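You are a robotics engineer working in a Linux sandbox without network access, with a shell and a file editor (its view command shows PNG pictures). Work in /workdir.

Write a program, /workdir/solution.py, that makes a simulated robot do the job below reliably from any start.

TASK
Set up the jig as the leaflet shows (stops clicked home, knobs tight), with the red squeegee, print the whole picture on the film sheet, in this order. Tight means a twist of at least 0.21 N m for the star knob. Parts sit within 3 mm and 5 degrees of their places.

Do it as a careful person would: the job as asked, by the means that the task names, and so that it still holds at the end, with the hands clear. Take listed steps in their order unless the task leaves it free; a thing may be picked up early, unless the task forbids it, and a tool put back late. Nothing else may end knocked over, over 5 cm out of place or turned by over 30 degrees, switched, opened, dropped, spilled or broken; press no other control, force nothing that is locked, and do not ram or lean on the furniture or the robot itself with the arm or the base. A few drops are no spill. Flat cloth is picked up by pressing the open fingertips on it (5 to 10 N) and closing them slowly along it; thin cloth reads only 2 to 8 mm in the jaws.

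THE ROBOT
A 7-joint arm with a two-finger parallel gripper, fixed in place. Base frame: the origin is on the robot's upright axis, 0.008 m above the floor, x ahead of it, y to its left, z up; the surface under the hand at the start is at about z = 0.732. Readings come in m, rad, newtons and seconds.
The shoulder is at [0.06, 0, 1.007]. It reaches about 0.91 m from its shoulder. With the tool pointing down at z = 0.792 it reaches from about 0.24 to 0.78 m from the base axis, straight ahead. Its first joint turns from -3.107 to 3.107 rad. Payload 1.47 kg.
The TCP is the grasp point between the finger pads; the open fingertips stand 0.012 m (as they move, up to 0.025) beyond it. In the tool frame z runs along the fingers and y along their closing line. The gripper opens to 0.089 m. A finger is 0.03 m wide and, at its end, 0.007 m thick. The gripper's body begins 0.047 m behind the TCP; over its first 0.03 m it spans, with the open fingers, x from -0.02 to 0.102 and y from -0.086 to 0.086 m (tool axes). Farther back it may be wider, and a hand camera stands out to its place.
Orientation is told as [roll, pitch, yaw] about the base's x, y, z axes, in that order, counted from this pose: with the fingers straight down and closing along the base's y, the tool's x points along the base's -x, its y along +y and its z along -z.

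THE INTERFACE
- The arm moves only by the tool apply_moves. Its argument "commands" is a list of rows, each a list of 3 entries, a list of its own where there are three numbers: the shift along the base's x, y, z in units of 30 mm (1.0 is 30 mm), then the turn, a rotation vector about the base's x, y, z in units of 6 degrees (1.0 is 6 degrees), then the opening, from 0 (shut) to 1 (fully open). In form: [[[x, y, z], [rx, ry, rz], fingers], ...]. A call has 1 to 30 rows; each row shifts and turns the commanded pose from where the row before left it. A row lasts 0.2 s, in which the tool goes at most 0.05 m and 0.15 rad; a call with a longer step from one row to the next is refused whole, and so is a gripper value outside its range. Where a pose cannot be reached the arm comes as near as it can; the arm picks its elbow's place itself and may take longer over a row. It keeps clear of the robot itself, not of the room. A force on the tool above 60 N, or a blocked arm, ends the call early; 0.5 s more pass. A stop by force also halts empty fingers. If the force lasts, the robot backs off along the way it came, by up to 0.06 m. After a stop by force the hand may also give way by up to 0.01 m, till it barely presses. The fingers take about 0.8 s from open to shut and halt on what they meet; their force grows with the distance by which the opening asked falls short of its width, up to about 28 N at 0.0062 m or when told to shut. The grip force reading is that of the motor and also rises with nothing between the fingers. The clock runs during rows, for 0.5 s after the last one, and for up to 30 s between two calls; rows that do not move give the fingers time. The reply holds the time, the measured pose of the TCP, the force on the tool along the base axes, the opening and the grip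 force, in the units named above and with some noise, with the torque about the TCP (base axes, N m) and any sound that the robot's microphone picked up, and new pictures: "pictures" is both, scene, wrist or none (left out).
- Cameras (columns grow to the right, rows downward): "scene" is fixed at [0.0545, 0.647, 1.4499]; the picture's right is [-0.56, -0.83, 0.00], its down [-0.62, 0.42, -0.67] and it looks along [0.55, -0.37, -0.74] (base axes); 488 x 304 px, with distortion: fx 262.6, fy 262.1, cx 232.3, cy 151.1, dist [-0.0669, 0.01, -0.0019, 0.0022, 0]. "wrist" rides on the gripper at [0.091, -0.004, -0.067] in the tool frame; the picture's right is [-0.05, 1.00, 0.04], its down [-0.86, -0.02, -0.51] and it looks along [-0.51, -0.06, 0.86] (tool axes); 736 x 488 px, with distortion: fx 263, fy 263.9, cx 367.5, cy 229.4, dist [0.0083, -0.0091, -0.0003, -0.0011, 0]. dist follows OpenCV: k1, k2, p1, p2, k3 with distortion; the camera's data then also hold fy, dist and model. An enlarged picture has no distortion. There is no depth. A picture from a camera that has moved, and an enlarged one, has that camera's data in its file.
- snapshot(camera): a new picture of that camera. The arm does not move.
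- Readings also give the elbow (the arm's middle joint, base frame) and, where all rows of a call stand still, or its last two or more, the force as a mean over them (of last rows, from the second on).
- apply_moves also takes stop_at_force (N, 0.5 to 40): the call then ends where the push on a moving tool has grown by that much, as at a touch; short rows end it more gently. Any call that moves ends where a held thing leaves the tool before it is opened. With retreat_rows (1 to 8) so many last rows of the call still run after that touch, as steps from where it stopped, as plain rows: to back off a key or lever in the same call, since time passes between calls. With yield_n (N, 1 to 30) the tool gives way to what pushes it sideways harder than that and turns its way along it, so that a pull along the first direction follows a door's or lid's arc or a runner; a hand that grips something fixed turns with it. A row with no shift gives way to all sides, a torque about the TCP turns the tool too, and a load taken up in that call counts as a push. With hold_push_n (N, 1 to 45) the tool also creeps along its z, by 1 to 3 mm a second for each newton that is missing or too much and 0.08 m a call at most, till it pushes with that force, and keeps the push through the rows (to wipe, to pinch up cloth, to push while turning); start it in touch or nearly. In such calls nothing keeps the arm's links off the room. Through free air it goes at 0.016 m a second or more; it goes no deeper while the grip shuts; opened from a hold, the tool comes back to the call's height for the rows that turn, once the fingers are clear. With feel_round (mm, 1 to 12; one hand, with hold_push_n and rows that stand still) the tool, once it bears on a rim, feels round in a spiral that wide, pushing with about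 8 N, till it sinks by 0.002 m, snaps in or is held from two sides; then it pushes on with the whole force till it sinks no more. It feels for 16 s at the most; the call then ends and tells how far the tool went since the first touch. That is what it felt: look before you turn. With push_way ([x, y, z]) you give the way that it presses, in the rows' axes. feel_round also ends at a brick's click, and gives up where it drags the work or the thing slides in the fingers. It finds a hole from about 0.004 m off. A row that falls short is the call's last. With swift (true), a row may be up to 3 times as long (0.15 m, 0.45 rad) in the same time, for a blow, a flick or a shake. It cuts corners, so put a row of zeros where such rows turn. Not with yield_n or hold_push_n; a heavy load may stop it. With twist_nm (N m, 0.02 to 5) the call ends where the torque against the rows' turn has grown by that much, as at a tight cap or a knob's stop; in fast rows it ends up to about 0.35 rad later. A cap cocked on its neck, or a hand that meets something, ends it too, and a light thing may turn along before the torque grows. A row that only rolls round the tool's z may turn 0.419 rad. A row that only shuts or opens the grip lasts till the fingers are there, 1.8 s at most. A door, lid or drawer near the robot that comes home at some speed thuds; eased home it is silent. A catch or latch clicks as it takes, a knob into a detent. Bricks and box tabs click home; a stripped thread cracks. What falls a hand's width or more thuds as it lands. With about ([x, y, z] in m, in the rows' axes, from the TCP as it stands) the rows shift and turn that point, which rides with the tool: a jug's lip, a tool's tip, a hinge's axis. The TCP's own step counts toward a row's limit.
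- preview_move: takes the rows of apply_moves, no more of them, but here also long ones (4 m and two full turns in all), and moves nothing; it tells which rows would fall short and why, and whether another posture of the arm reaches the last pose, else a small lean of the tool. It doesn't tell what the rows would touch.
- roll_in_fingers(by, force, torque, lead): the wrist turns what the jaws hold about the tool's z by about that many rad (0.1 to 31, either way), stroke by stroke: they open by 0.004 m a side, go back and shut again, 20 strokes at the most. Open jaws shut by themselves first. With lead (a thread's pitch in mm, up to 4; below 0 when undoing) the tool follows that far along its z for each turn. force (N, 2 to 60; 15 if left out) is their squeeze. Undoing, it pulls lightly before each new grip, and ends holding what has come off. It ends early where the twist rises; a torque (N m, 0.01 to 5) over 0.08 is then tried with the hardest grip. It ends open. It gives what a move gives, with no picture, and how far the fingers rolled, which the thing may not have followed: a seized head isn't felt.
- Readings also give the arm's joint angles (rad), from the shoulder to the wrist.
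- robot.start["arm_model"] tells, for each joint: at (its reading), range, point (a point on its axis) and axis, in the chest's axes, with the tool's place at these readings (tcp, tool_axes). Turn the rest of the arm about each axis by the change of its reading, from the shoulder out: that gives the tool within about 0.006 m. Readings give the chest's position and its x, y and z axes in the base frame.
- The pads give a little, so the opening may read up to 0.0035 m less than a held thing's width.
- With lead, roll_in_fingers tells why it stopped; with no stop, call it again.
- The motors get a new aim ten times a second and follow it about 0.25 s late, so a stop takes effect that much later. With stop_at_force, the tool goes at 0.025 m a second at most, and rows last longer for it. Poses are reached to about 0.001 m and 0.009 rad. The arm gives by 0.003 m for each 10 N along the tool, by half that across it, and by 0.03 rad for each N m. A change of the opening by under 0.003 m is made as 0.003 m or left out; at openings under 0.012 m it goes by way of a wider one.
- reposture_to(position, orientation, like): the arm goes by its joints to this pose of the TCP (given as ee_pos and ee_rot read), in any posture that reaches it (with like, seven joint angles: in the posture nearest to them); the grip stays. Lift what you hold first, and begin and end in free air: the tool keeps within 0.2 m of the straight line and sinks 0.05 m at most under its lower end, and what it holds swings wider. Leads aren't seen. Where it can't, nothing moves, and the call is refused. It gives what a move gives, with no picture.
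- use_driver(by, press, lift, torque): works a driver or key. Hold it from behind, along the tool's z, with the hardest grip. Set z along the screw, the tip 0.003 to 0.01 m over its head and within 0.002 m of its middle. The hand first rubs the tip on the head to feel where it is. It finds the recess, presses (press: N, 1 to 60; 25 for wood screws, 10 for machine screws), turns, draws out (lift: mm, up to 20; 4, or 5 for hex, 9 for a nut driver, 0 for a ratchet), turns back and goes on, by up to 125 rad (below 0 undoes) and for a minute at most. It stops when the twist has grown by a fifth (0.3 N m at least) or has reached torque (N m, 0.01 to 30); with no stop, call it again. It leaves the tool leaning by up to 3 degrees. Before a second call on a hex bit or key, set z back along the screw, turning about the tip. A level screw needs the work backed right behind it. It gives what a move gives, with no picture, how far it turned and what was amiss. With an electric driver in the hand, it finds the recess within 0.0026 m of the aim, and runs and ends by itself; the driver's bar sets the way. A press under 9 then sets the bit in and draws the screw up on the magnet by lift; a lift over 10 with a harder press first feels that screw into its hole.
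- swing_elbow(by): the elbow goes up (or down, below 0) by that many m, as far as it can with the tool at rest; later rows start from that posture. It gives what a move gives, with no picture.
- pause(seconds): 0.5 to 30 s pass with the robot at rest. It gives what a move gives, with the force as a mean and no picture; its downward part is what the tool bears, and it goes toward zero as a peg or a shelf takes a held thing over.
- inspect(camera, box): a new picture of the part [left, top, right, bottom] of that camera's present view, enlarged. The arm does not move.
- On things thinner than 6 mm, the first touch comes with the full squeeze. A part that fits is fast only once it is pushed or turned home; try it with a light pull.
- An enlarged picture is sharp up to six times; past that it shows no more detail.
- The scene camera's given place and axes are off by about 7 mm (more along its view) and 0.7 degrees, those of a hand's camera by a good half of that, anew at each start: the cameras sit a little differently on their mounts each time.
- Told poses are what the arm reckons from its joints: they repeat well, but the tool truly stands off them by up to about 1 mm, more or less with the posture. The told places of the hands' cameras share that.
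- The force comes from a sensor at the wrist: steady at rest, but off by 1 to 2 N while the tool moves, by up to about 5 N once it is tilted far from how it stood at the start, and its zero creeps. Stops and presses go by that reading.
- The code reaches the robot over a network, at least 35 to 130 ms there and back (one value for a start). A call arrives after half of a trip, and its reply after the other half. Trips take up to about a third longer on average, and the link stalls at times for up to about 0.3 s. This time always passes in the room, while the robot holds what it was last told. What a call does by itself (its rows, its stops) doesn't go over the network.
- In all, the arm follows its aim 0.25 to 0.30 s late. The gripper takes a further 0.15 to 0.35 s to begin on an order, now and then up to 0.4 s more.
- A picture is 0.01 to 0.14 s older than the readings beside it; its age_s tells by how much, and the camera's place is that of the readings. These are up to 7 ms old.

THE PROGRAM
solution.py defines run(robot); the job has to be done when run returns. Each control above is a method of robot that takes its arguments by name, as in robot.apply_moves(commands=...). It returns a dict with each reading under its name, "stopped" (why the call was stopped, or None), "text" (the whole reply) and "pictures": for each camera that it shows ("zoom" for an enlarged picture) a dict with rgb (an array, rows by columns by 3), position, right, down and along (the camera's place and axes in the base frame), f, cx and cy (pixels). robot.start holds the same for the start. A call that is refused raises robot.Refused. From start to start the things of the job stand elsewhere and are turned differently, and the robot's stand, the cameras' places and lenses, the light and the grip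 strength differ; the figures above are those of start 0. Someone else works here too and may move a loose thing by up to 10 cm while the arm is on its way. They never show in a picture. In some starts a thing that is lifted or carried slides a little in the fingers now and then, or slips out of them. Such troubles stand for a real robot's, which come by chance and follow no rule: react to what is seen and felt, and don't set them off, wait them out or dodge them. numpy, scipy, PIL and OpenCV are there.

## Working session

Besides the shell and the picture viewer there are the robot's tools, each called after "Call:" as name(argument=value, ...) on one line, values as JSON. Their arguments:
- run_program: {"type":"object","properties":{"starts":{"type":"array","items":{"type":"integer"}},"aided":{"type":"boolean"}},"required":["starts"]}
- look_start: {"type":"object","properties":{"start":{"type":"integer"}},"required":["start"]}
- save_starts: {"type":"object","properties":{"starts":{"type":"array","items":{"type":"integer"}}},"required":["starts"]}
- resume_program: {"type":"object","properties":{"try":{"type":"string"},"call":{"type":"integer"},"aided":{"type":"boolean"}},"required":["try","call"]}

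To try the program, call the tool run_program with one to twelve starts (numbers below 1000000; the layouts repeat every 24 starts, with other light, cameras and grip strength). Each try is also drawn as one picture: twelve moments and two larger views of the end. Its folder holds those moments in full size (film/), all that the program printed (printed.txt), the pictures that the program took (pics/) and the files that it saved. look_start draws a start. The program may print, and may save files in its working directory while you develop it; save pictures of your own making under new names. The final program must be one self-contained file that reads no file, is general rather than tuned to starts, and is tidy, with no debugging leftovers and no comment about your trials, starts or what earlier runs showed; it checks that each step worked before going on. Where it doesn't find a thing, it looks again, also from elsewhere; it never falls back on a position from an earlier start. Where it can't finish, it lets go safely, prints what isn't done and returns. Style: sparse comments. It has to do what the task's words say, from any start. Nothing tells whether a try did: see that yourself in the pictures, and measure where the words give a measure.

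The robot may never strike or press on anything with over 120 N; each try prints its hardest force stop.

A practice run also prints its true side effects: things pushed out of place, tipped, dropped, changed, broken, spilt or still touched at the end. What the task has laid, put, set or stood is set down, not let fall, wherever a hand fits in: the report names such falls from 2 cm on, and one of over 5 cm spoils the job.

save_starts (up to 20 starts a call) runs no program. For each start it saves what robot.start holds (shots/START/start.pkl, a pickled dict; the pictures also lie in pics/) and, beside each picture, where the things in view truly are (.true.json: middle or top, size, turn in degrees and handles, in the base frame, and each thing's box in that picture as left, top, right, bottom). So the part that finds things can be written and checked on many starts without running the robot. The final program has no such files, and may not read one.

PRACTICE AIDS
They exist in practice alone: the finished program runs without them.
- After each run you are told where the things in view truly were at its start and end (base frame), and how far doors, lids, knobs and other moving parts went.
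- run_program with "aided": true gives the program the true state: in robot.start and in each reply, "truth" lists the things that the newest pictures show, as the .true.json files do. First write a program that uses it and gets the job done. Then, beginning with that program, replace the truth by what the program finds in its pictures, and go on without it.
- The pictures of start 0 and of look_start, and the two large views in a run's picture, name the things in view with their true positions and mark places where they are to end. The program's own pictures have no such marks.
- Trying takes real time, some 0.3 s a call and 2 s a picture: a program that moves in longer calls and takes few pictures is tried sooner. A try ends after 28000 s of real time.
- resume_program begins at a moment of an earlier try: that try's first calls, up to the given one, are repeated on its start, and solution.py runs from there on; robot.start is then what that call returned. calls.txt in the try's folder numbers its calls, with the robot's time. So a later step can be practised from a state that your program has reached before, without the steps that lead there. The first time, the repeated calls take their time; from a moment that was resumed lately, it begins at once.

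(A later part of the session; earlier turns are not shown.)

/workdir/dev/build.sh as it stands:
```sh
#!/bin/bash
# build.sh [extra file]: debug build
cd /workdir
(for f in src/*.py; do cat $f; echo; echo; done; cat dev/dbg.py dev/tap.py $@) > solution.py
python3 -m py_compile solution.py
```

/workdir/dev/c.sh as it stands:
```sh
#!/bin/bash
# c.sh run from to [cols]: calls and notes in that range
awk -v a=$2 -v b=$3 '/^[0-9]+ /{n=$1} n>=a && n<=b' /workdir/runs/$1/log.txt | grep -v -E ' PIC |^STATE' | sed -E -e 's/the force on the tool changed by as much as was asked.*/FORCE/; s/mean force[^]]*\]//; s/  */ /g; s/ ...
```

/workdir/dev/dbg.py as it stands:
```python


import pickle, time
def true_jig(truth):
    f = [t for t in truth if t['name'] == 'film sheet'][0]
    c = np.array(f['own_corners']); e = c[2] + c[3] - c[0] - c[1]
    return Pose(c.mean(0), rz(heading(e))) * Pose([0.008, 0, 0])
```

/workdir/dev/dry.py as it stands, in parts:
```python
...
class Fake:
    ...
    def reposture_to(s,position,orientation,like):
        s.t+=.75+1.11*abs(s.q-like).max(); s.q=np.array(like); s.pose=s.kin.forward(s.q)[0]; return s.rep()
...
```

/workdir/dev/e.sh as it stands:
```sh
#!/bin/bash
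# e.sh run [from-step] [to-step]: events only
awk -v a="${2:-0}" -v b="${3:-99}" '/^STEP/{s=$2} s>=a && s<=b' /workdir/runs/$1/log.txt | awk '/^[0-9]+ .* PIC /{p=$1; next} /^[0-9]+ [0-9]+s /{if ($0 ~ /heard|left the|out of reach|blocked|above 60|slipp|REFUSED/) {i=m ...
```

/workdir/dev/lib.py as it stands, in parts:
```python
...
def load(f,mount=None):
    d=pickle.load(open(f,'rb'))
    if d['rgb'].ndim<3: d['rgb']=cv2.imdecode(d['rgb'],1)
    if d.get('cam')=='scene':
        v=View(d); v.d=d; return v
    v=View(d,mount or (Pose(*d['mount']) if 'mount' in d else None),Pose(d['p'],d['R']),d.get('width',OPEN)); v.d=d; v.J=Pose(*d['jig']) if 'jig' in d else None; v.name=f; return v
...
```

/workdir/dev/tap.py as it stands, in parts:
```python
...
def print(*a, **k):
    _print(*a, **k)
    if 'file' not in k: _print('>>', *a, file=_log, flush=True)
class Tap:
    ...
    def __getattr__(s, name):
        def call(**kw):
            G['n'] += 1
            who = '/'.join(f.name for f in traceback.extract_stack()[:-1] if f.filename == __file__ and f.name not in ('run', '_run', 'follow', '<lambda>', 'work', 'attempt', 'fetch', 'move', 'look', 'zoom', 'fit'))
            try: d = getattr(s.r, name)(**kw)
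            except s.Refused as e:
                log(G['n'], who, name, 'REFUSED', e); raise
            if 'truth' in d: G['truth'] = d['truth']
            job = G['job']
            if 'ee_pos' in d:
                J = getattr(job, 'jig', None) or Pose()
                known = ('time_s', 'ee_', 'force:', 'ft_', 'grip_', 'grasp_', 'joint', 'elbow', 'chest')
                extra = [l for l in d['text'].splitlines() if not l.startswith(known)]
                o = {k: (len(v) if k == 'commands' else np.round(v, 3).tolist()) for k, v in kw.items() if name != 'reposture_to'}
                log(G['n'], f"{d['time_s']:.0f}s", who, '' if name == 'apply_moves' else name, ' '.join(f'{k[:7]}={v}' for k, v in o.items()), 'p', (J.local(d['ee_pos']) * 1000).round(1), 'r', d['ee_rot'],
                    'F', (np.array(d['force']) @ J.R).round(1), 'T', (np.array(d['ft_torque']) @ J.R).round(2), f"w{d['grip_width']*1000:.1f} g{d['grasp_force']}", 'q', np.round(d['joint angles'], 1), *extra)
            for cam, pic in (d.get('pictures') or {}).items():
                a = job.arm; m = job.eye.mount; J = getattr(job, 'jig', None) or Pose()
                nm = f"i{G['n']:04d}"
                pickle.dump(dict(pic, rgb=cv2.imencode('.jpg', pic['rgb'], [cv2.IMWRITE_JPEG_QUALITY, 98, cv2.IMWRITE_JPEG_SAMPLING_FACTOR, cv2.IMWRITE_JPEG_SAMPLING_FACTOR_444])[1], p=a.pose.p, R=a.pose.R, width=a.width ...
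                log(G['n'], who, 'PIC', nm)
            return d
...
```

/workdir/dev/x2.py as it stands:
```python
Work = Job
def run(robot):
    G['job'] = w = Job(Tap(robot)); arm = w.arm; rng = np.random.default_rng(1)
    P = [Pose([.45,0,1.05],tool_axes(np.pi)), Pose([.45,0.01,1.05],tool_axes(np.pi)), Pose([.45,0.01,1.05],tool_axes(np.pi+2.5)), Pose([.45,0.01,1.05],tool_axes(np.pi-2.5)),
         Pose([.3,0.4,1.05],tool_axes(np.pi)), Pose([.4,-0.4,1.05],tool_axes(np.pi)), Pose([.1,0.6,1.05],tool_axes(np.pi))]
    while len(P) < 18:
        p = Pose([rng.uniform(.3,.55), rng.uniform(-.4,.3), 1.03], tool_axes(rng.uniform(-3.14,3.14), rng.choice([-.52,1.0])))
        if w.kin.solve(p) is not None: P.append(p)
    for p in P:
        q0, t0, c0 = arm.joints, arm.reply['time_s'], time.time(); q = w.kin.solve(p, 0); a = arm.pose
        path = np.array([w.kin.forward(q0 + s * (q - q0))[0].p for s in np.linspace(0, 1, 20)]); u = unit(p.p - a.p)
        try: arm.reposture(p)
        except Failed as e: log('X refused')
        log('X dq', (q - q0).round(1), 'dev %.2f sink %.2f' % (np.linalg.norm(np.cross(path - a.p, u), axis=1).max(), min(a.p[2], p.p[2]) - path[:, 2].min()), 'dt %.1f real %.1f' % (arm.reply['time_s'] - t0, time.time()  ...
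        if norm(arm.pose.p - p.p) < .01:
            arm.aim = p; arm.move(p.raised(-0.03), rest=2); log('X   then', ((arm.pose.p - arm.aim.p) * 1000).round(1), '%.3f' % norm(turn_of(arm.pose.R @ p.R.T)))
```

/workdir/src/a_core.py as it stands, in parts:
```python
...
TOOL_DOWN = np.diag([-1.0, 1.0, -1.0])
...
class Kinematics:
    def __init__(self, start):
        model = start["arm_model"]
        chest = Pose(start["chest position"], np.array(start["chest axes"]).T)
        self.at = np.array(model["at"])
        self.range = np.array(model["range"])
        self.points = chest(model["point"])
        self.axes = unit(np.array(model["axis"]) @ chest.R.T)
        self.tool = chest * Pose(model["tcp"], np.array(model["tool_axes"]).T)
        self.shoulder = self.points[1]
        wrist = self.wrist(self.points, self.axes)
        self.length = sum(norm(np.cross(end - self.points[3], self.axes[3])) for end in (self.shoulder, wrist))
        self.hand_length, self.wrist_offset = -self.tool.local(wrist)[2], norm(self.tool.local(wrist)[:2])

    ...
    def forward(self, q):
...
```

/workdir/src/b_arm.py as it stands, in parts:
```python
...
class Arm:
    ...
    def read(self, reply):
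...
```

```bash
cd /workdir && for i in 0 1 2 3 5 7 8 9 10 11; do echo "== $i: $(ls runs/024_start$i | grep -v pkl | tr '\n' ' ') $(stat -c %y runs/024_start$i/log.txt | cut -c12-19) refused $(grep -c REFUSED runs/024_start$i/log.txt)"; tail -3 runs/024_start$i/log.txt | sed -E 's/  +/ /g' | cut -c1-260; done
```

```text
== 0: log.txt pics printed.txt s1.state s2.state s3.state s4.state s5.state s6.state s7.state s8.state s9.state solution.py  20:51:32 refused 0
300 mount/put_bar/take/recheck PIC i0300
fit bar 0.98 1.0 [ 0.1 -0.5 0. ] 0.0 TRUE-off jig [-0.2 -0.2 0.3] tilt 0
301 515s mount/put_bar/take command=9 stop_at=6 p [ -49.9 -467. 6.5] r [0.0, -0.002, -2.85] F [-0.4 0.2 0.7] T [-0.02 -0.06 0.01] w54.0 g0.0 q [-0.7 0.5 0. 2. -0. 0.6 -0.9]
== 1: log.txt pics printed.txt s1.state s2.state s3.state s4.state s5.state s6.state s7.state s8.state s9.state solution.py  20:51:16 refused 0
292 477s mount/put_bar/find/look_down/hover/travel/glide reposture_to p [ 145.3 -249.8 176.3] r [0.002, 0.447, 2.974] F [0.4 0.6 1. ] T [-0.07 0.13 -0.03] w88.8 g0.1 q [-0.2 0.4 -0. 1.7 0. 0.6 -0. ]
293 478s mount/put_bar/find/look_down/hover/travel/climb command=2 p [ 144.9 -249.4 176.4] r [0.002, 0.449, 2.976] F [0.6 0.3 1.1] T [-0.02 0.16 -0.02] w88.8 g0.0 q [-0.2 0.4 -0. 1.7 0. 0.6 -0. ] mean force: [0.65, 0.41, 1.13]
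294 mount/put_bar/find/look_down PIC i0294
== 2: log.txt pics printed.txt s1.state s2.state solution.py  20:51:32 refused 2
caught [-2.9 2.6]
285 451s fit_stop/mount/put_round/release/jaws command=1 p [172.9 -60. 27.8] r [-0.002, -0.567, 3.054] F [ 2. -0.1 -0.7] T [ 0.01 0.33 -0.01] w25.0 g0.1 q [-0.2 1.1 0. 0.8 -0.1 1.8 -0.1] mean force: [2.34, -0.14, -0.76]
286 452s fit_stop/mount/put_round/release/rise command=6 p [172.8 -60.1 72.1] r [-0.002, -0.567, 3.054] F [ 1.9 -0.1 -0.5] T [ 0.01 0.3 -0.01] w25.0 g0.1 q [-0.2 1.1 0. 0.8 -0.1 1.9 -0.1] mean force: [1.79, -0.22, -0.41]
== 3: log.txt pics printed.txt s1.state s2.state s3.state s4.state s5.state s6.state solution.py  20:51:31 refused 0
264 mount/put_round/find/look_down PIC i0264
265 mount/put_round/find/refit PIC i0265
fit spacer 0.91 1.0 [-0.1 -0.4 0. ] 0.0 TRUE-off jig [1.1 0.6 0.6] tilt 0
== 5: log.txt pics printed.txt s1.state s2.state s3.state s4.state s5.state solution.py  20:51:32 refused 0
243 443s mount/put_round/find/look_down/hover/travel/glide reposture_to p [-144.7 -241.4 104.3] r [0.003, 0.452, -1.383] F [0.1 0.6 0.2] T [-0.11 0.01 -0.02] w88.9 g0.0 q [ 0.3 -0.1 -0.1 2.6 0.7 0.8 -2. ]
244 444s mount/put_round/find/look_down/hover/travel/climb command=2 p [-144.5 -241.1 104.3] r [0.002, 0.452, -1.383] F [0. 0.8 0.3] T [-0.12 0. -0.02] w88.9 g0.0 q [ 0.3 -0.1 -0.1 2.6 0.7 0.8 -2. ] mean force: [-0.49, 0.47, 0.25]
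245 mount/put_round/find/look_down PIC i0245
== 7: log.txt pics printed.txt s1.state s2.state s3.state s4.state s5.state s6.state s7.state s8.state s9.state solution.py  20:51:17 refused 0
268 469s mount/put_bar/find/look_down/hover/travel/glide reposture_to p [ -72.8 -404.2 164.9] r [0.0, 0.45, -3.056] F [0.2 1.1 0. ] T [-0.13 0.02 -0.04] w88.8 g0.1 q [ 0.1 0.1 -0. 2.2 0. 0.3 -0. ]
269 470s mount/put_bar/find/look_down/hover/travel/climb command=2 p [ -73. -402.7 165. ] r [0.0, 0.449, -3.058] F [0.1 0.9 0. ] T [-0.11 0.01 -0.03] w88.8 g0.1 q [ 0.1 0.1 -0. 2.2 0. 0.3 -0. ] mean force: [-0.57, 0.7, 0.1]
270 mount/put_bar/find/look_down PIC i0270
== 8: log.txt pics printed.txt s1.state s2.state s3.state s4.state s5.state s6.state s7.state s8.state s9.state solution.py  20:51:25 refused 0
267 476s mount/put_bar/find/look_down/hover/travel/glide reposture_to p [ -70.5 -342.6 164.9] r [0.002, 0.449, -3.034] F [0.4 0.4 2. ] T [ 0.03 0.14 -0.07] w88.8 g0.1 q [ 0.2 0. -0. 2.3 -0. 0.4 0. ]
268 477s mount/put_bar/find/look_down/hover/travel/climb command=2 p [ -70.4 -341.5 164.9] r [0.004, 0.45, -3.032] F [0.2 0.6 1.4] T [-0.01 0.09 -0.07] w88.8 g0.1 q [ 0.2 0. -0. 2.3 -0. 0.4 0. ] mean force: [-0.04, 0.63, 1.31]
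269 mount/put_bar/find/look_down PIC i0269
== 9: log.txt pics printed.txt s1.state s2.state s3.state s4.state s5.state s6.state s7.state s8.state solution.py  20:51:31 refused 0
251 mount/put_round/find/look_down PIC i0251
252 mount/put_round/find/refit PIC i0252
fit spacer 0.91 1.0 [-0.4 -0.2 0. ] 0.0 TRUE-off jig [ 0.7 -0.1 -0.1] tilt 0
== 10: log.txt pics printed.txt s1.state s2.state s3.state s4.state s5.state s6.state s7.state s8.state solution.py  20:51:32 refused 2
320 545s let_go/set_down/release/jaws command=1 p [ 220.8 -410. 21.7] r [0.0, -0.501, 1.574] F [ 0. 0.2 -0.7] T [ 0.02 -0.03 -0.01] w26.4 g0.1 q [ 0.2 1.2 -0. 0.7 0.6 1.1 1.5] mean force: [0.0, 0.1, -0.41]
321 547s let_go/set_down/release/rise command=6 p [ 220.8 -410. 66.3] r [0.0, -0.501, 1.574] F [ 0.3 0. -0.3] T [0.02 0.02 0.01] w26.4 g0.1 q [ 0.2 1.2 -0. 0.7 0.6 1.2 1.6] mean force: [0.06, 0.11, -0.4]
322 549s mount/sits/hover/travel/climb command=2 p [ 220.8 -410.6 82. ] r [0.0, -0.501, 1.574] F [ 0.1 0.2 -0.1] T [-0.01 0.01 0. ] w26.4 g0.1 q [ 0.2 1.1 -0. 0.7 0.6 1.2 1.6]
== 11: log.txt pics printed.txt s1.state s2.state s3.state s4.state s5.state s6.state s7.state s8.state solution.py  20:51:30 refused 1
sits spacer 1.0 0.0 TRUE-off jig [ 0.6 -0.9 -0.7] tilt 0
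STEP 8 spacer 4
STATE s8 after call 290
```

```bash
cd /workdir && for i in 6 2 10 11; do echo "== $i"; grep -B1 -m2 REFUSED runs/024_start$i/log.txt | sed -E 's/  +/ /g; s/ F \[[^]]*\] T \[[^]]*\]//' | cut -c1-220; done; python3 - <<'E'
import pickle
s=pickle.load(open('/workdir/shots/6/start.pkl','rb')); print(s['arm_model']['range'])
E
for i in 0 1 2 3 5 7 8 9 10 11; do echo "== $i"; dev/e.sh 024_start$i | grep -E "FAILED|left the|thud|caught|hole|stop pressed|screen down|above 60|blocked|out of reach" | cut -c1-150; done
```

```text
== 6
37 survey/look_down PIC i0037
38 survey/look_down/hover/travel/glide reposture_to REFUSED it found no way there; nothing moved
--
42 53s let_go/rise command=3 p [ -92.9 -404.5 208.3] r [0.002, 0.454, 2.133] w88.9 g0.1 q [-1. -0.4 0. 2.6 -0. 0.5 0. ] mean force: [0.21, -0.1, -0.06]
43 survey/find_jig/look_down/hover/travel/glide reposture_to REFUSED it found no way there; nothing moved
== 2
149 258s fit_stop/mount/put_round/carry/travel/climb command=5 p [ 30.6 -212.1 102.9] r [0.002, -0.52, -1.97] w16.0 g28.1 q [-0.4 0.2 -0. 2.2 -0.7 0.9 -1.1]
150 fit_stop/mount/put_round/carry/travel/glide reposture_to REFUSED it found no way there; nothing moved
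--
175 289s fit_stop/mount/put_round/carry/travel/climb command=5 p [ 26.2 -211. 102.6] r [0.0, -0.52, -1.96] w16.0 g28.0 q [-0.4 0.2 -0. 2.2 -0.7 0.9 -1.1]
176 fit_stop/mount/put_round/carry/travel/glide reposture_to REFUSED it found no way there; nothing moved
== 10
283 488s mount/put_round/carry/travel/climb command=6 p [ 218.7 -408.4 142.6] r [0.001, -0.498, 1.571] w17.5 g27.9 q [ 0.2 1.1 -0. 0.6 0.5 1.4 1.6]
284 mount/put_round/carry/travel/glide reposture_to REFUSED it found no way there; nothing moved
--
311 535s mount/put_round/carry/travel/climb command=6 p [ 218.4 -409.3 142.5] r [-0.002, -0.501, 1.574] w17.5 g27.8 q [ 0.2 1.1 -0.1 0.6 0.6 1.4 1.6]
312 mount/put_round/carry/travel/glide reposture_to REFUSED it found no way there; nothing moved
== 11
104 200s fit_stop/mount/put_round/carry/travel/climb command=8 p [ 40.6 -272.1 176.3] r [-0.005, 0.869, -2.845] w15.5 g27.8 q [ 0.7 0.1 -0.1 2.6 0.7 -0.4 -0.4]
105 fit_stop/mount/put_round/carry/travel/glide reposture_to REFUSED it found no way there; nothing moved
[[-3.05433, 3.05433], [-2.02458, 2.05949], [-3.05433, 3.05433], [-0.05236, 3.15905], [-3.05433, 3.05433], [-1.65806, 3.10669], [-3.05433, 3.05433]]
== 0
hole 0.3645 TRUE-way 1.00
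caught [-4.4 4. ]
stop pressed -6.5120e-05 ['heard: snap']
hole 0.9929 TRUE-way 1.00
caught [-4. 4.5]
stop pressed 3.4879e-05 ['heard: snap']
hole 1.0367 TRUE-way 0.96
caught [-3.6 3.2]
stop pressed 0.0001 ['heard: snap']
screen down -0.0006
282 FAILED mount the bar is not where it was
== 1
hole 0.4326 TRUE-way 0.89
caught [-0.1 6.8]
stop pressed 0.0003 ['heard: snap']
hole 0.3633 TRUE-way 1.00
caught [-3.5 5.8]
stop pressed 0.0015 []
stop pressed 0.0003 ['heard: snap']
hole 1.0253 TRUE-way 1.00
caught [-4.9 4.1]
stop pressed 0.0009 ['heard: snap']
screen down -0.0007
258 424s mount/put_round/carry/travel/climb stopped in row 3: the held thing left the tool; the commanded pose is now the measured one
255 FAILED mount the arm did not arrive (stopped in row 3: the held thing left the tool; the commanded pose is now the measured one)
== 2
hole 0.4370 TRUE-way 1.00
caught [-2.7 2.8]
stop pressed 0.0015 []
stop pressed 0.0014 []
stop pressed 0.0001 ['heard: snap']
hole 1.0219 TRUE-way 1.00
caught [-2.9 1.6]
caught [-2.4 2.4]
105 FAILED fit_stop the stop did not go on
hole 1.0308 TRUE-way 0.98
146 FAILED fit_stop it found no way there; nothing moved
172 FAILED fit_stop it found no way there; nothing moved
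198 FAILED fit_stop the stop is not where it was
caught [-2.8 1.5]
caught [-3. 1.9]
215 FAILED fit_stop the stop did not go on
hole 0.9937 TRUE-way 0.00
caught [-2.9 2.6]
== 3
hole 0.5128 TRUE-way 0.48
caught [-4.7 2.5]
stop pressed 7.6405e-05 ['heard: snap']
hole 1.0209 TRUE-way 1.00
105 FAILED fit_stop the fingers missed the stop
hole 0.3455 TRUE-way -0.09
caught [-4.3 3.2]
stop pressed 0.0002 ['heard: snap']
caught [-3.7 1.8]
stop pressed 0.0005 ['heard: snap']
screen down -0.0013
== 5
hole 0.9639 TRUE-way 1.00
hole 0.5590 TRUE-way -0.08
caught [-4.1 6.6]
stop pressed 0.0006 ['heard: snap']
hole 1.0157 TRUE-way 0.99
caught [-4.6 5.9]
stop pressed 0.0005 ['heard: snap']
caught [-3.7 2.7]
stop pressed 0.0004 ['heard: snap']
screen down -0.0006
== 7
hole 1.0046 TRUE-way 1.00
caught [-6. 4.2]
stop pressed 0.0001 ['heard: snap']
hole 1.0495 TRUE-way 1.00
caught [-5. 3.]
stop pressed 4.1485e-06 ['heard: snap']
hole 0.3210 TRUE-way 1.00
caught [-4.4 1. ]
stop pressed 4.1485e-06 ['heard: snap']
screen down -0.0009
== 8
hole 0.4351 TRUE-way 1.00
caught [-3.5 5.7]
stop pressed -0.0002 ['heard: snap']
hole 0.9795 TRUE-way 0.96
caught [-3.7 4.4]
stop pressed -0.0002 ['heard: snap']
hole 0.9934 TRUE-way 1.00
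caught [-3.8 2.6]
stop pressed -0.0002 ['heard: snap']
screen down -0.0009
== 9
hole 0.5891 TRUE-way 1.00
caught [-3.3 3.1]
stop pressed 0.0005 ['heard: snap']
hole 1.0068 TRUE-way 1.00
caught [-2.7 2.7]
stop pressed 0.0002 ['heard: snap']
hole 1.0242 TRUE-way 1.00
caught [-3. 4.]
stop pressed 0.0003 ['heard: snap']
screen down -0.0007
== 10
hole 0.3977 TRUE-way 1.00
caught [-2.8 3. ]
stop pressed 0.0018 []
stop pressed 0.0007 ['heard: snap']
hole 1.0480 TRUE-way 1.00
caught [-6.9 2.8]
stop pressed 0.0014 ['heard: snap']
hole 0.3092 TRUE-way -0.10
caught [-4.2 5.1]
stop pressed 0.0017 []
stop pressed 0.0004 ['heard: snap']
screen down -0.0007
280 FAILED mount it found no way there; nothing moved
308 FAILED mount it found no way there; nothing moved
== 11
hole 0.3448 TRUE-way 1.00
caught [-4.5 5.6]
stop pressed -0.0003 ['heard: snap']
hole 1.0436 TRUE-way 0.95
101 FAILED fit_stop it found no way there; nothing moved
caught [-3.8 4.9]
stop pressed -0.0003 ['heard: snap']
hole 1.0034 TRUE-way 1.00
caught [-4.6 3.6]
stop pressed -0.0003 ['heard: snap']
195 FAILED mount the screen is not where it was
screen down -0.0009
```

```bash
cd /workdir && tail -32 runs/024_start6/calls.txt | cut -c1-330 | head -12; cat src/k_eye.py src/h_hand.py; grep -E "^ *(71|97)\b" runs/024_start4/calls.txt | cut -c1-400
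```

```text
30 44.8 s apply_moves
31 44.9 s snapshot
32 46.3 s reposture_to
33 47.4 s apply_moves
34 47.5 s snapshot
35 49.2 s reposture_to
36 50.3 s apply_moves
37 50.4 s snapshot
38 50.7 s snapshot
39 50.9 s inspect
40 51.7 s apply_moves
41 53.0 s apply_moves
class Eye:
    def __init__(self, arm):
        self.arm = arm
        self.mount = Pose()
        self.lens = View(arm.robot.start["pictures"]["wrist"], None, arm.pose)
        self.bracket = arm.pose.inv() * self.lens.told

    def camera(self, tool):
        return tool * self.bracket * self.mount

    def tool_for(self, place, axes):
        """The tool's pose that puts the camera at this place."""
        return Pose(place - axes @ (self.bracket * self.mount).p, axes)

    def look(self):
        picture = self.arm.robot.snapshot(camera="wrist")["pictures"]["wrist"]
        return View(picture, self.mount, self.arm.pose, self.arm.width)

    def zoom(self, point, radius):
        pixels = self.lens.project(point + radius * np.r_[np.eye(3), -np.eye(3)], self.camera(self.arm.pose))
        size = self.lens.size
        half = size / 2 * np.clip((np.ptp(pixels, axis=0) / size).max(), 1 / 6, 0.95)
        middle = np.clip(pixels.mean(0), half, size - half)
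        box = [int(v) for v in np.r_[middle - half, middle + half]]
        picture = self.arm.robot.inspect(camera="wrist", box=box)["pictures"]["zoom"]
        return View(picture, self.mount, self.arm.pose, self.arm.width)
def skin(near, far, gap):
    """Points on the surface between two rectangles across the tool's z, each as ((x0, x1), (y0, y1), z)."""
    low, high = (np.array([[r[0][k], r[1][k], r[2]] for r in (near, far)]) for k in (0, 1))
    spans = np.r_[np.abs(high - low).max(0)[:2], max(norm(low[1] - low[0]), norm(high[1] - high[0]))]
    s = np.stack(np.meshgrid(*[np.linspace(0, 1, int(span / gap) + 2) for span in spans]), -1).reshape(-1, 3)
    s = s[np.any((s == 0) | (s == 1), 1)]
    low, high = (ends[0] + s[:, 2:] * (ends[1] - ends[0]) for ends in (low, high))
    return low + s * (high - low)


class Hand:
    """The hand as points in the tool frame; the fourth column is the room that each should be given."""

    def __init__(self, bracket):
        def roomy(points, room):
            return np.c_[points, np.full(len(points), room)]

        def both(x, y):
            return (-x, x), (-y, y)

        body = np.r_[skin((*both(0.025, 0.05), -0.047), (*both(0.038, 0.05), -0.153), 0.008),
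                     skin(((-0.056, -0.03), (-0.018, 0.018), -0.081), ((-0.056, -0.03), (-0.018, 0.018), -0.12), 0.008),
                     bracket(skin((*both(0.014, 0.014), 0), (*both(0.014, 0.014), -0.028), 0.007))]
        stalk = np.linspace([0.035, 0, -0.12], bracket([0, 0, -0.014]), 12)
        wrist = rings((40, -155), (56, -168), (45, -185), (48, -205), (48, -225), (48, -245), (48, -265), (35, -290), sides=24)
        self.rigid = np.r_[roomy(body, 0.005), roomy(stalk, 0.014), roomy(wrist, 0.012)]
        self.known = {}

    def points(self, width):
        width = round(width, 3)
        if width not in self.known:
            tip, h = tip_reach(width), width / 2
            pad, back = ((-0.0155, 0.0155), (h, h + 0.007)), ((-0.009, 0.009), (h, h + 0.0145))
            finger = np.r_[skin(((-0.013, 0.013), pad[1], tip), (*pad, tip - 0.0025), 0.003),
                           skin((*pad, tip - 0.0025), (*pad, tip - 0.041), 0.004),
                           skin((*back, tip - 0.008), (*back, tip - 0.041), 0.005)]
            knee = h + 0.052 - 0.22 * h
            links = np.r_[skin(((-0.015, 0.015), (h + 0.002, h + 0.016), tip - 0.041),
                               ((-0.015, 0.015), (0.014 + 0.45 * h, 0.03 + 0.65 * h), -0.047), 0.006),
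                          skin(((-0.007, 0.007), (h + 0.005, h + 0.018), tip - 0.045),
                               ((-0.007, 0.007), (h + 0.02, knee), tip - 0.072), 0.006),
                          skin(((-0.007, 0.007), (0.04, knee), tip - 0.072), ((-0.007, 0.007), (0.04, knee), tip - 0.09), 0.008)]
            side = np.r_[np.c_[finger, np.zeros(len(finger))], np.c_[links, np.full(len(links), 0.002)]]
            self.known[width] = np.r_[side, side * [1, -1, 1, 1], self.rigid]
        return self.known[width]


def pinch(point, yaw, lean, width, below, aside=0.0):
    """The tool's pose that has the point amid the pads, with their lowest corner that far below it."""
    R, slant = tool_axes(yaw, lean), max(abs(lean), 1e-6)
    forward = level(yaw) if lean <= 0 else -level(yaw)
    front = min(below / np.tan(slant), 0.031 / np.cos(slant) - below * np.tan(slant))
    corner = point - below * UP - forward * (front - below * np.tan(slant)) / 2
    return Pose(corner + aside * level(yaw) - R @ vec(-0.0155 if lean > 0 else 0.0155, 0, tip_reach(width)), R)
71 138.8 s snapshot
97 175.6 s inspect
```

```bash
cd /workdir && sed -i "s/log(G\['n'\], who, name, 'REFUSED', e); raise/log(G['n'], who, name, 'REFUSED', e, np.round(kw.get('like', 0), 2)); G['n'] -= 1; raise/" dev/tap.py && grep -c "G\['n'\] -= 1" dev/tap.py; python3 - <<'E'
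import pickle
s=pickle.load(open('/workdir/shots/6/start.pkl','rb'))
m={k:s[k] for k in ('arm_model','chest position','chest axes')}
import json,numpy as np
open('/workdir/dev/x3.py','w').write('M='+json.dumps(m,default=lambda a:np.array(a).tolist())+'''
def run(robot):
    kin=Kinematics(M); r=robot.pause(seconds=0.5); q0=np.array(r['joint angles']); print(q0)
    def go(q,like=True):
        q=np.array(q,float); pose=kin.forward(q)[0]; ang=Rotation.from_matrix(pose.R@TOOL_DOWN).as_euler('xyz')
        try:
            r=robot.reposture_to(position=pose.p.tolist(),orientation=ang.tolist(),**({'like':q.tolist()} if like else {})); print('ok',q.round(2),pose.p.round(2),np.round(r['joint angles'],2)); return True
        except robot.Refused as e: print('REF',q.round(2),pose.p.round(2),e)
    go(q0+[.05,0,0,0,0,0,0])
    go([-0.45,-0.75,0,2.7,0,0.75,0]); go([-0.45,-0.5,0,2.6,0,0.75,0]); go([-0.45,-0.5,0,2.7,0,0.75,0]); go([-0.45,-0.5,0,2.8,0,0.75,0]); go([-0.45,-0.5,0,2.8,0,0.25,0]);go([-0.45,-0.5,0,2.9,0,0.25,0]);go([-0.45,-0.5,0,3.0,0,0.0,0]);
    go([-0.45,-0.5,0,2.6,0,0.75,0]); go([-0.45,-0.7,0,2.5,0,0.75,0]); go([-0.45,-0.9,0,2.5,0,0.75,0]); go([-0.45,-1.1,0,2.5,0,0.75,0]);go([-0.45,-1.1,0,2.8,0,1.0,0]);go([-0.45,-1.1,0,2.85,0,1.0,0]);go([-0.45,-1.1,0,2.9,0,0.9,0]);go([-0.45,-1.1,0,2.8,0,1.4,0])
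''')
E
dev/build.sh dev/x3.py
```

```text
1
```

Call:
resume_program(try="024_start6", call=37)

```text
start 6: the program crashed; ended at 50 s after 0 calls; force stops 0; side effects: none; picture: runs/025_start6/film.png
truly, at the start (base frame, m): teal printing screen middle [0.474, 0.391, 0.751], turned 92.0 degrees; brass spacer middle [0.6, -0.122, 0.752], turned -104.0 degrees; brass spacer middle [0.229, 0.086, 0.752], turned 111.0 degrees; brass spacer middle [0.629, -0.373, 0.752], turned -102.0 degrees; brass spacer middle [0.383, -0.2, 0.752], turned -53.0 degrees; clamp bar middle [0.321, -0.361, 0.743], turned 88.0 degrees; clamp bar middle [0.415, -0.542, 0.743], turned -84.0 degrees; register stop middle [0.411, -0.293, 0.747], turned -44.0 degrees; register stop middle [0.612, -0.083, 0.747], turned 12.0 degrees; register stop middle [0.447, -0.292, 0.747], turned -67.0 degrees; star knob middle [0.627, 0.003, 0.752], turned -125.0 degrees; star knob middle [0.317, -0.214, 0.752], turned 21.0 degrees; star knob middle [0.365, -0.152, 0.752], turned -156.0 degrees; star knob middle [0.467, -0.163, 0.752], turned 166.0 degrees; red squeegee middle [0.53, -0.271, 0.796], turned -93.0 degrees; film sheet middle [0.392, 0.037, 0.757], its own corners [[0.287, 0.127, 0.757], [0.278, -0.043, 0.757], [0.498, -0.054, 0.757], [0.506, 0.116, 0.757]], 100% lying open
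truly, at the end (base frame, m): teal printing screen middle [0.474, 0.391, 0.751], turned 92.0 degrees; brass spacer middle [0.6, -0.122, 0.752], turned -104.0 degrees; brass spacer middle [0.229, 0.086, 0.752], turned 111.0 degrees; brass spacer middle [0.629, -0.373, 0.752], turned -102.0 degrees; brass spacer middle [0.383, -0.2, 0.752], turned -53.0 degrees; clamp bar middle [0.321, -0.361, 0.743], turned 88.0 degrees; clamp bar middle [0.415, -0.542, 0.743], turned -84.0 degrees; register stop middle [0.411, -0.293, 0.747], turned -44.0 degrees; register stop middle [0.612, -0.083, 0.747], turned 12.0 degrees; register stop middle [0.447, -0.292, 0.747], turned -67.0 degrees; star knob middle [0.627, 0.003, 0.752], turned -125.0 degrees; star knob middle [0.317, -0.214, 0.752], turned 21.0 degrees; star knob middle [0.365, -0.152, 0.752], turned -156.0 degrees; star knob middle [0.467, -0.163, 0.752], turned 166.0 degrees; red squeegee middle [0.53, -0.271, 0.796], turned -93.0 degrees; film sheet middle [0.392, 0.037, 0.757], its own corners [[0.287, 0.127, 0.757], [0.278, -0.043, 0.757], [0.498, -0.054, 0.757], [0.506, 0.116, 0.757]], 100% lying open
Traceback (most recent call last):
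  File "solution.py", line 1869, in <module>
    M={"arm_model": {"at": [1.29102, -0.90391, -1.01683, 2.20732, -0.73269, 1.53519, -2.60386], "range": [[-3.05433, 3.05433], [-2.02458, 2.05949], [-3.05433, 3.05433], [-0.05236, 3.15905], [-3.05433, 3.05433], [-1.65806, 3.10669], [-3.05433, 3.05433]], "point": [[0.06, 0.0, 0.0], [0.06, 0.0, 0.0], [-0.0036, -0.2213, 0.1812], [0.044, -0.2172, 0.2029], [0.3664, -0.0855, 0.2484], [0.3664, -0.0855, 0.2484], [0.4317, -0.0466, 0.1515]], "axis": [[0.0, 0.0, 1.0], [-0.9611, 0.2762, 0.0], [-0.217, -0.7552, 0.6185], [-0.3603, 0.6508, 0.6683], [0.8586, 0.5115, -0.0352], [-0.5118, 0.8591, -0.0002], [0.0004, 0.0001, -1.0]], "slides": [false, false, false, false, false, false, false], "tcp": [0.4318, -0.0466, 0.0017], "tool_axes": [[-1.0, 0.0004, -0.0004], [0.0004, 1.0, 0.0001], [0.0004, 0.0001, -1.0]]}, "chest position": [-0.0, -0.0001, 1.0068], "chest axes": [[1.0, -0.0002, 0.0], [0.0002, 1.0, 0.0], [0.0, 0.0, 1.0]]}
                                                                                                                                                                                                                                                                                                                                                                                                                                                                                                                                                                                                                                                       ^^^^^
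NameError: name 'false' is not defined. Did you mean: 'False'?
```

```bash
cd /workdir && sed -i 's/false/False/g' dev/x3.py && dev/build.sh dev/x3.py
```

```text
(no output)
```

Call:
resume_program(try="024_start6", call=37)

```text
start 6: the program ran to its end; ended at 67 s after 17 calls; force stops 0; side effects: none; picture: runs/026_start6/film.png
truly, at the start (base frame, m): teal printing screen middle [0.474, 0.391, 0.751], turned 92.0 degrees; brass spacer middle [0.6, -0.122, 0.752], turned -104.0 degrees; brass spacer middle [0.229, 0.086, 0.752], turned 111.0 degrees; brass spacer middle [0.629, -0.373, 0.752], turned -102.0 degrees; brass spacer middle [0.383, -0.2, 0.752], turned -53.0 degrees; clamp bar middle [0.321, -0.361, 0.743], turned 88.0 degrees; clamp bar middle [0.415, -0.542, 0.743], turned -84.0 degrees; register stop middle [0.411, -0.293, 0.747], turned -44.0 degrees; register stop middle [0.612, -0.083, 0.747], turned 12.0 degrees; register stop middle [0.447, -0.292, 0.747], turned -67.0 degrees; star knob middle [0.627, 0.003, 0.752], turned -125.0 degrees; star knob middle [0.317, -0.214, 0.752], turned 21.0 degrees; star knob middle [0.365, -0.152, 0.752], turned -156.0 degrees; star knob middle [0.467, -0.163, 0.752], turned 166.0 degrees; red squeegee middle [0.53, -0.271, 0.796], turned -93.0 degrees; film sheet middle [0.392, 0.037, 0.757], its own corners [[0.287, 0.127, 0.757], [0.278, -0.043, 0.757], [0.498, -0.054, 0.757], [0.506, 0.116, 0.757]], 100% lying open
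truly, at the end (base frame, m): teal printing screen middle [0.474, 0.391, 0.751], turned 92.0 degrees; brass spacer middle [0.6, -0.122, 0.752], turned -104.0 degrees; brass spacer middle [0.229, 0.086, 0.752], turned 111.0 degrees; brass spacer middle [0.629, -0.373, 0.752], turned -102.0 degrees; brass spacer middle [0.383, -0.2, 0.752], turned -53.0 degrees; clamp bar middle [0.321, -0.361, 0.743], turned 88.0 degrees; clamp bar middle [0.415, -0.542, 0.743], turned -84.0 degrees; register stop middle [0.411, -0.293, 0.747], turned -44.0 degrees; register stop middle [0.612, -0.083, 0.747], turned 12.0 degrees; register stop middle [0.447, -0.292, 0.747], turned -67.0 degrees; star knob middle [0.627, 0.003, 0.752], turned -125.0 degrees; star knob middle [0.317, -0.214, 0.752], turned 21.0 degrees; star knob middle [0.365, -0.152, 0.752], turned -156.0 degrees; star knob middle [0.467, -0.163, 0.752], turned 166.0 degrees; red squeegee middle [0.53, -0.271, 0.796], turned -93.0 degrees; film sheet middle [0.392, 0.037, 0.757], its own corners [[0.287, 0.127, 0.757], [0.278, -0.043, 0.757], [0.498, -0.054, 0.757], [0.506, 0.116, 0.757]], 100% lying open
[-1.011 -0.41   0.     2.621 -0.002  0.475  0.002]
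ok [-0.96 -0.41  0.    2.62 -0.    0.48  0.  ] [ 0.31 -0.35  0.97] [-0.97 -0.41  0.01  2.62  0.01  0.48 -0.01]
ok [-0.45 -0.75  0.    2.7   0.    0.75  0.  ] [ 0.38 -0.16  1.01] [-0.45 -0.75  0.    2.7  -0.01  0.75  0.  ]
ok [-0.45 -0.5   0.    2.6   0.    0.75  0.  ] [ 0.41 -0.17  0.97] [-0.44 -0.5  -0.    2.6  -0.01  0.76  0.  ]
ok [-0.45 -0.5   0.    2.7   0.    0.75  0.  ] [ 0.37 -0.15  0.92] [-0.44 -0.5  -0.01  2.7  -0.    0.74  0.  ]
ok [-0.45 -0.5   0.    2.8   0.    0.75  0.  ] [ 0.34 -0.14  0.88] [-0.44 -0.5  -0.01  2.8  -0.    0.75  0.  ]
ok [-0.45 -0.5   0.    2.8   0.    0.25  0.  ] [ 0.43 -0.18  0.96] [-0.44 -0.5  -0.01  2.8  -0.02  0.25  0.01]
ok [-0.45 -0.5   0.    2.9   0.    0.25  0.  ] [ 0.4  -0.16  0.91] [-0.44 -0.5  -0.02  2.9  -0.01  0.25  0.01]
ok [-0.45 -0.5   0.    3.    0.    0.    0.  ] [ 0.4  -0.17  0.91] [-0.44 -0.5  -0.01  3.   -0.02 -0.    0.01]
ok [-0.45 -0.5   0.    2.6   0.    0.75  0.  ] [ 0.41 -0.17  0.97] [-0.43 -0.5  -0.02  2.6  -0.01  0.75  0.01]
ok [-0.45 -0.7   0.    2.5   0.    0.75  0.  ] [ 0.42 -0.18  1.1 ] [-0.43 -0.7  -0.02  2.5  -0.02  0.75  0.02]
REF [-0.45 -0.9   0.    2.5   0.    0.75  0.  ] [ 0.4  -0.16  1.18] it found no way there; nothing moved
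ok [-0.45 -1.1   0.    2.5   0.    0.75  0.  ] [ 0.36 -0.15  1.25] [-1.38 -0.73  0.24  1.99 -2.33 -1.09  2.38]
REF [-0.45 -1.1   0.    2.8   0.    1.    0.  ] [ 0.32 -0.12  1.03] it found no way there; nothing moved
REF [-0.45 -1.1   0.    2.85  0.    1.    0.  ] [ 0.31 -0.12  1.  ] it found no way there; nothing moved
REF [-0.45 -1.1   0.    2.9   0.    0.9   0.  ] [ 0.32 -0.13  0.99] it found no way there; nothing moved
REF [-0.45 -1.1   0.    2.8   0.    1.4   0.  ] [ 0.24 -0.09  0.98] it found no way there; nothing moved
```

View /workdir/runs/026_start6/film.png

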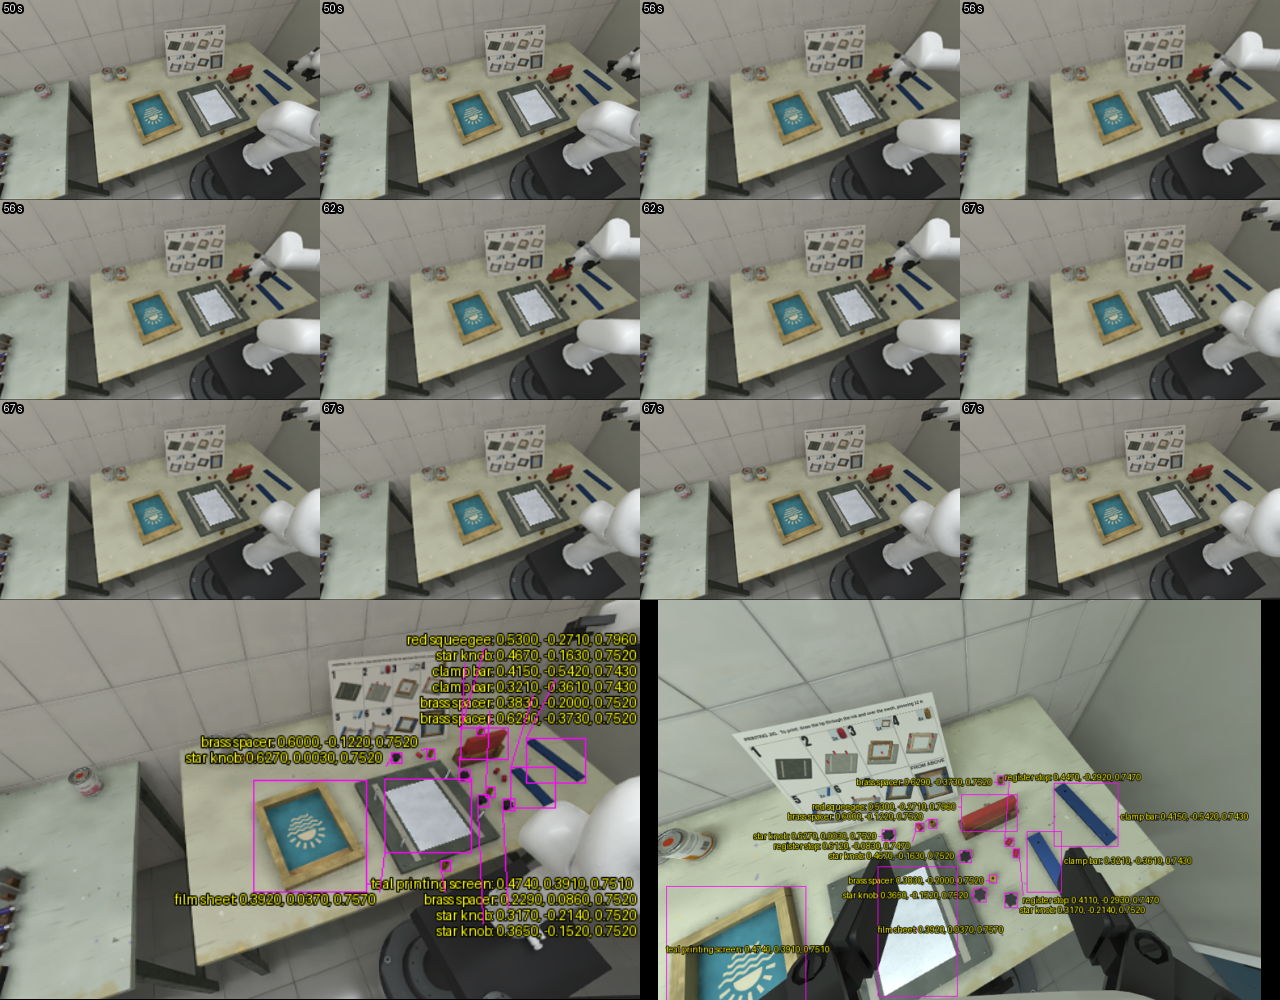

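```bash
cd /workdir && cat > /tmp/t.py <<'E'
exec(open('/workdir/dev/lib.py').read())
np.set_printoptions(suppress=True,precision=2)
for n in range(24):
    s=pickle.load(open(f'/workdir/shots/{n}/start.pkl','rb')); print(n,np.array(s['pictures']['scene']['position']),'elbow',np.array(s['elbow']), np.array(s['joint angles'])[:3])
s=pickle.load(open(f'/workdir/shots/6/start.pkl','rb')); k=Kinematics(s)
for q in ([-0.45,-0.75,0,2.7,0,0.75,0],[-0.45,-0.9,0,2.5,0,0.75,0],[-0.45,-1.1,0,2.8,0,1,0],[0.1,-1.1,0,2.8,0,1,0],[0.7,-1,-.5,2.5,-.4,1.2,-1.3],[-1.38,-0.73,0.24,1.99,-2.33,-1.09,2.38]):
    print(q,k.forward(np.array(q))[1][2:4].ravel())
E
python3 /tmp/t.py
```

```text
0 [0.05 0.65 1.45] elbow [0.04 0.02 1.3 ] [-0.67 -0.27  0.15]
1 [ 0.05 -0.64  1.31] elbow [ 0.1  -0.04  1.3 ] [-0.78 -0.01 -0.01]
2 [ 0.4  -0.5   1.45] elbow [0.   0.08 1.29] [-0.96 -0.53 -0.02]
3 [ 0.4  -0.64  1.46] elbow [0.11 0.04 1.3 ] [0.67 0.03 0.04]
4 [0.22 0.65 1.45] elbow [0.08 0.07 1.29] [1.34 0.07 0.01]
5 [0.4  0.65 1.29] elbow [0.08 0.04 1.3 ] [ 1.1  -0.02  0.03]
6 [0.05 0.5  1.46] elbow [ 0.04 -0.22  1.21] [ 1.29 -0.9  -1.02]
7 [0.22 0.5  1.45] elbow [ 0.04 -0.13  1.27] [ 1.22 -0.61 -0.58]
8 [0.22 0.5  1.47] elbow [0.05 0.04 1.3 ] [-0.74 -0.28  0.41]
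9 [0.4  0.5  1.31] elbow [ 0.08 -0.04  1.3 ] [-1.08 -0.04  0.  ]
10 [0.22 0.65 1.46] elbow [ 0.11 -0.14  1.26] [ 1.59 -0.56 -1.26]
11 [0.22 0.65 1.45] elbow [0.06 0.   1.3 ] [ 1.16 -0.17  0.03]
12 [0.05 0.65 1.3 ] elbow [0.04 0.04 1.3 ] [-0.72 -0.31  0.29]
13 [0.4  0.65 1.45] elbow [0.13 0.17 1.24] [-1.73 -0.78  0.87]
14 [0.22 0.5  1.47] elbow [ 0.1  -0.05  1.3 ] [-1.26  0.04  0.5 ]
15 [ 0.4  -0.65  1.45] elbow [ 0.08 -0.11  1.28] [ 1.4  -0.48 -0.85]
16 [0.4  0.65 1.46] elbow [0.04 0.03 1.3 ] [-0.6  -0.26  0.24]
17 [ 0.4  -0.64  1.46] elbow [ 0.03 -0.03  1.3 ] [ 0.78 -0.3   0.03]
18 [0.4  0.5  1.45] elbow [0.06 0.06 1.3 ] [1.53 0.03 0.01]
19 [0.4  0.5  1.29] elbow [0.09 0.07 1.3 ] [1.13 0.07 0.  ]
20 [0.22 0.5  1.3 ] elbow [ 0.07 -0.04  1.3 ] [-1.2  -0.04  0.  ]
21 [0.4  0.65 1.46] elbow [0.06 0.03 1.3 ] [-0.8  -0.24  0.36]
22 [ 0.4  -0.64  1.46] elbow [ 0.06 -0.06  1.3 ] [ 0.98 -0.31 -0.67]
23 [0.4  0.65 1.45] elbow [ 0.05 -0.01  1.3 ] [ 0.76 -0.22 -0.05]
[-0.45, -0.75, 0, 2.7, 0, 0.75, 0] [-0.12  0.09  1.22 -0.09  0.07  1.26]
[-0.45, -0.9, 0, 2.5, 0, 0.75, 0] [-0.15  0.1   1.19 -0.12  0.09  1.23]
[-0.45, -1.1, 0, 2.8, 0, 1, 0] [-0.18  0.11  1.14 -0.15  0.1   1.19]
[0.1, -1.1, 0, 2.8, 0, 1, 0] [-0.2  -0.03  1.14 -0.18 -0.02  1.19]
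[0.7, -1, -0.5, 2.5, -0.4, 1.2, -1.3] [-0.13 -0.16  1.17 -0.09 -0.16  1.2 ]
[-1.38, -0.73, 0.24, 1.99, -2.33, -1.09, 2.38] [0.02 0.19 1.23 0.04 0.16 1.26]
```

```bash
cd /workdir && dev/c.sh 024_start2 108 128 200; echo; dev/e.sh 024_start3 2 2 | head -30; dev/e.sh 024_start0 9 9 | head; dev/e.sh 024_start11 4 4 | head -12
```

```text
108 198s mount/put_round/carry/travel/climb n6 p [-8.7 -308. 114.7] F [-1. -1.4 -0.2] w16.0 g27.9
109 201s mount/put_round/carry/travel/glide reposture_to p [106.5 -180.3 106.4] F [1.3 -1.2 -0.6] w16.0 g27.8
110 203s mount/put_round/carry/travel/glide reposture_to p [171.7 -59.6 115.] F [1.9 0.1 -1.] w16.0 g27.8
111 204s mount/put_round/carry/travel/climb n4 p [172.4 -60. 59.9] F [1.6 -0.2 -0.6] w16.0 g27.5
112 207s mount/put_round/slip_on/press n10 stop_at=4 p [173.3 -59.6 28.4] F [2.9 -0.2 -0.9] w16.0 g28.1 stopped in row 10: FORCE
slip_on -0.0012
113 208s mount/put_round/slip_on/is_caught n3 p [173.2 -60.1 28.7] F [3.3 2.9 -0.8] w16.0 g28.1 
114 210s mount/put_round/slip_on/is_caught n4 p [173.1 -59.4 28.9] F [4.2 -1.6 -1.5] w16.0 g27.8 
115 210s mount/put_round/slip_on/is_caught n1 p [173.2 -59.7 29.1] F [4.2 0.6 -0.8] w16.0 g28.3
caught [-2.9 1.6]
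slip_on -0.0005
116 212s mount/put_round/slip_on/is_caught n3 p [173.3 -60. 29.4] F [3.4 2.4 -0.7] w16.0 g27.3 
117 213s mount/put_round/slip_on/is_caught n4 p [173.3 -59.3 29.5] F [3.7 -2.4 -0.3] w16.0 g27.9 
118 214s mount/put_round/slip_on/is_caught n1 p [173.3 -59.6 29.6] F [4.1 0.7 -0.8] w16.0 g27.8
caught [-2.4 2.4]
FAILED fit_stop the stop did not go on
121 215s jaws n1 p [173.3 -59.7 29.6] F [4. 0.6 -0.9] w16.0 g28.2 
122 217s rise n7 p [172.4 -60.1 88.7] F [1.4 -0.1 -0.4] w16.0 g27.5 
123 219s set_down/carry/travel/climb n3 p [170. -59.8 120.] F [1.9 0.1 -0.7] w16.0 g27.4
124 222s set_down/carry/travel/glide reposture_to p [105.2 -180.7 112.1] F [1. -0.8 -0.6] w16.0 g27.9
125 224s set_down/carry/travel/glide reposture_to p [-8.6 -307.6 119.4] F [-1. -1.6 0.2] w16.0 g28.3
126 225s set_down/carry/travel/climb n5 p [-8.1 -307.3 29.3] F [-0.7 -1.4 0.2] w16.0 g28.4
127 228s set_down/press n10 stop_at=4 p [-8. -307.8 9.5] F [-1.6 -1.3 0.9] w16.0 g27.8 stopped in row 9: FORCE
128 229s set_down/release/jaws n1 p [-7.9 -307.8 9.5] F [-1.1 -1.6 0.2] w25.6 g0.1 

 STEP 2 stop 2
97 fit stop 0.99 0.95 [0.3 -0.1 0. ] 0.02 T jig [0.9 0.3 0.1] tilt 90
101 fit stop 0.99 1.0 [0.8 -0.2 0. ] 0.0 T jig [0.5 1.1 0.1] tilt 90
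hole 1.0209 TRUE-way 1.00
105 fit stop 0.98 1.0 [0.1 -0.7 0. ] 0.01 T jig [1.3 0.8 0.1] tilt 90
105 FAILED fit_stop the fingers missed the stop
sits stop 0.0 7.8504e-17 T jig [25.5 -82.9 -20.4] tilt 90
120 fit stop 0.98 1.0 [-0. -0.4 0. ] 0.01 T jig [0.5 0. 0.1] tilt 90
124 fit stop 0.97 1.0 [-0.5 -0.6 0. ] 0.0 T jig [1.3 0.1 0.1] tilt 90
137 fit stop 0.98 1.0 [-0.1 -0.3 0. ] 0.0 T jig [0.4 -0.2 0.1] tilt 88
140 fit stop 0.97 1.0 [0.7 0.7 0. ] 0.01 T jig [-0.5 -0.2 0.1] tilt 88
hole 0.3455 TRUE-way -0.09
144 fit stop 0.96 1.0 [0.9 0.8 0. ] 0.0 T jig [-0.8 -0.1 0.1] tilt 88
slip_on -0.0008
caught [-4.3 3.2]
sits stop 1.0 0.0013 T jig [-0.6 0.7 1.6] tilt 0
164 299s fit_stop/press heard: snap stopped in row 15: the force on the tool changed by as much as was asked; the commanded pose now lies on the row's line, as far along 
stop pressed 0.0002 ['heard: snap']
 STEP 9 bar 1
278 fit bar 0.98 1.0 [-0. -0. 0.] 0.0 T jig [0.3 -0.2 0.3] tilt 0
282 fit bar 0.0 1.0 [0. 0. 0.] 0.0 T jig [49.3 10. 0.3] tilt 0
282 FAILED mount the bar is not where it was
sits bar 0.0 0.0 T jig [-16.5 -502.1 -45.7] tilt 0
 new bar [-17. -374. 4.] 1.0 1.0
296 fit bar 0.98 1.0 [0. 0. 0.] 0.0 T jig [-0.2 -0.7 0.3] tilt 0
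300 fit bar 0.98 1.0 [0.1 -0.5 0. ] 0.0 T jig [-0.2 -0.2 0.3] tilt 0
 STEP 4 screen
screen 0.5240 [(0.0706), (0.3603)] [(1.0), (1.0)]
191 fit screen 1.0 0.62 [0. -0. 0.] 0.0 T jig [0.4 -0.8 -0.7] tilt 0
195 fit screen 0.0 0.45 [-0.7 -0.8 0. ] 0.0 T jig [1.5 -0.7 -0.7] tilt 0
195 FAILED mount the screen is not where it was
sits screen 0.0 0.0 T jig [68.1 337.2 -21.7] tilt 0
screen 0.5218 [(0.0612), (0.3592)] [(1.0), (1.0)]
208 fit screen 1.0 0.82 [-0. -0. 0.] 0.0 T jig [0.6 -0.6 -0.7] tilt 0
217 fit screen 0.66 0.18 [-0.6 -0.6 -0.6] 0.0 T tool [1. 0. 0.6] tilt 1
slid 0.0011 T tool [0.2 0. 1.2] tilt 1
screen down -0.0009
sits screen 1.0 0.0022 T jig [0.5 -1.6 -1.7] tilt 0
```

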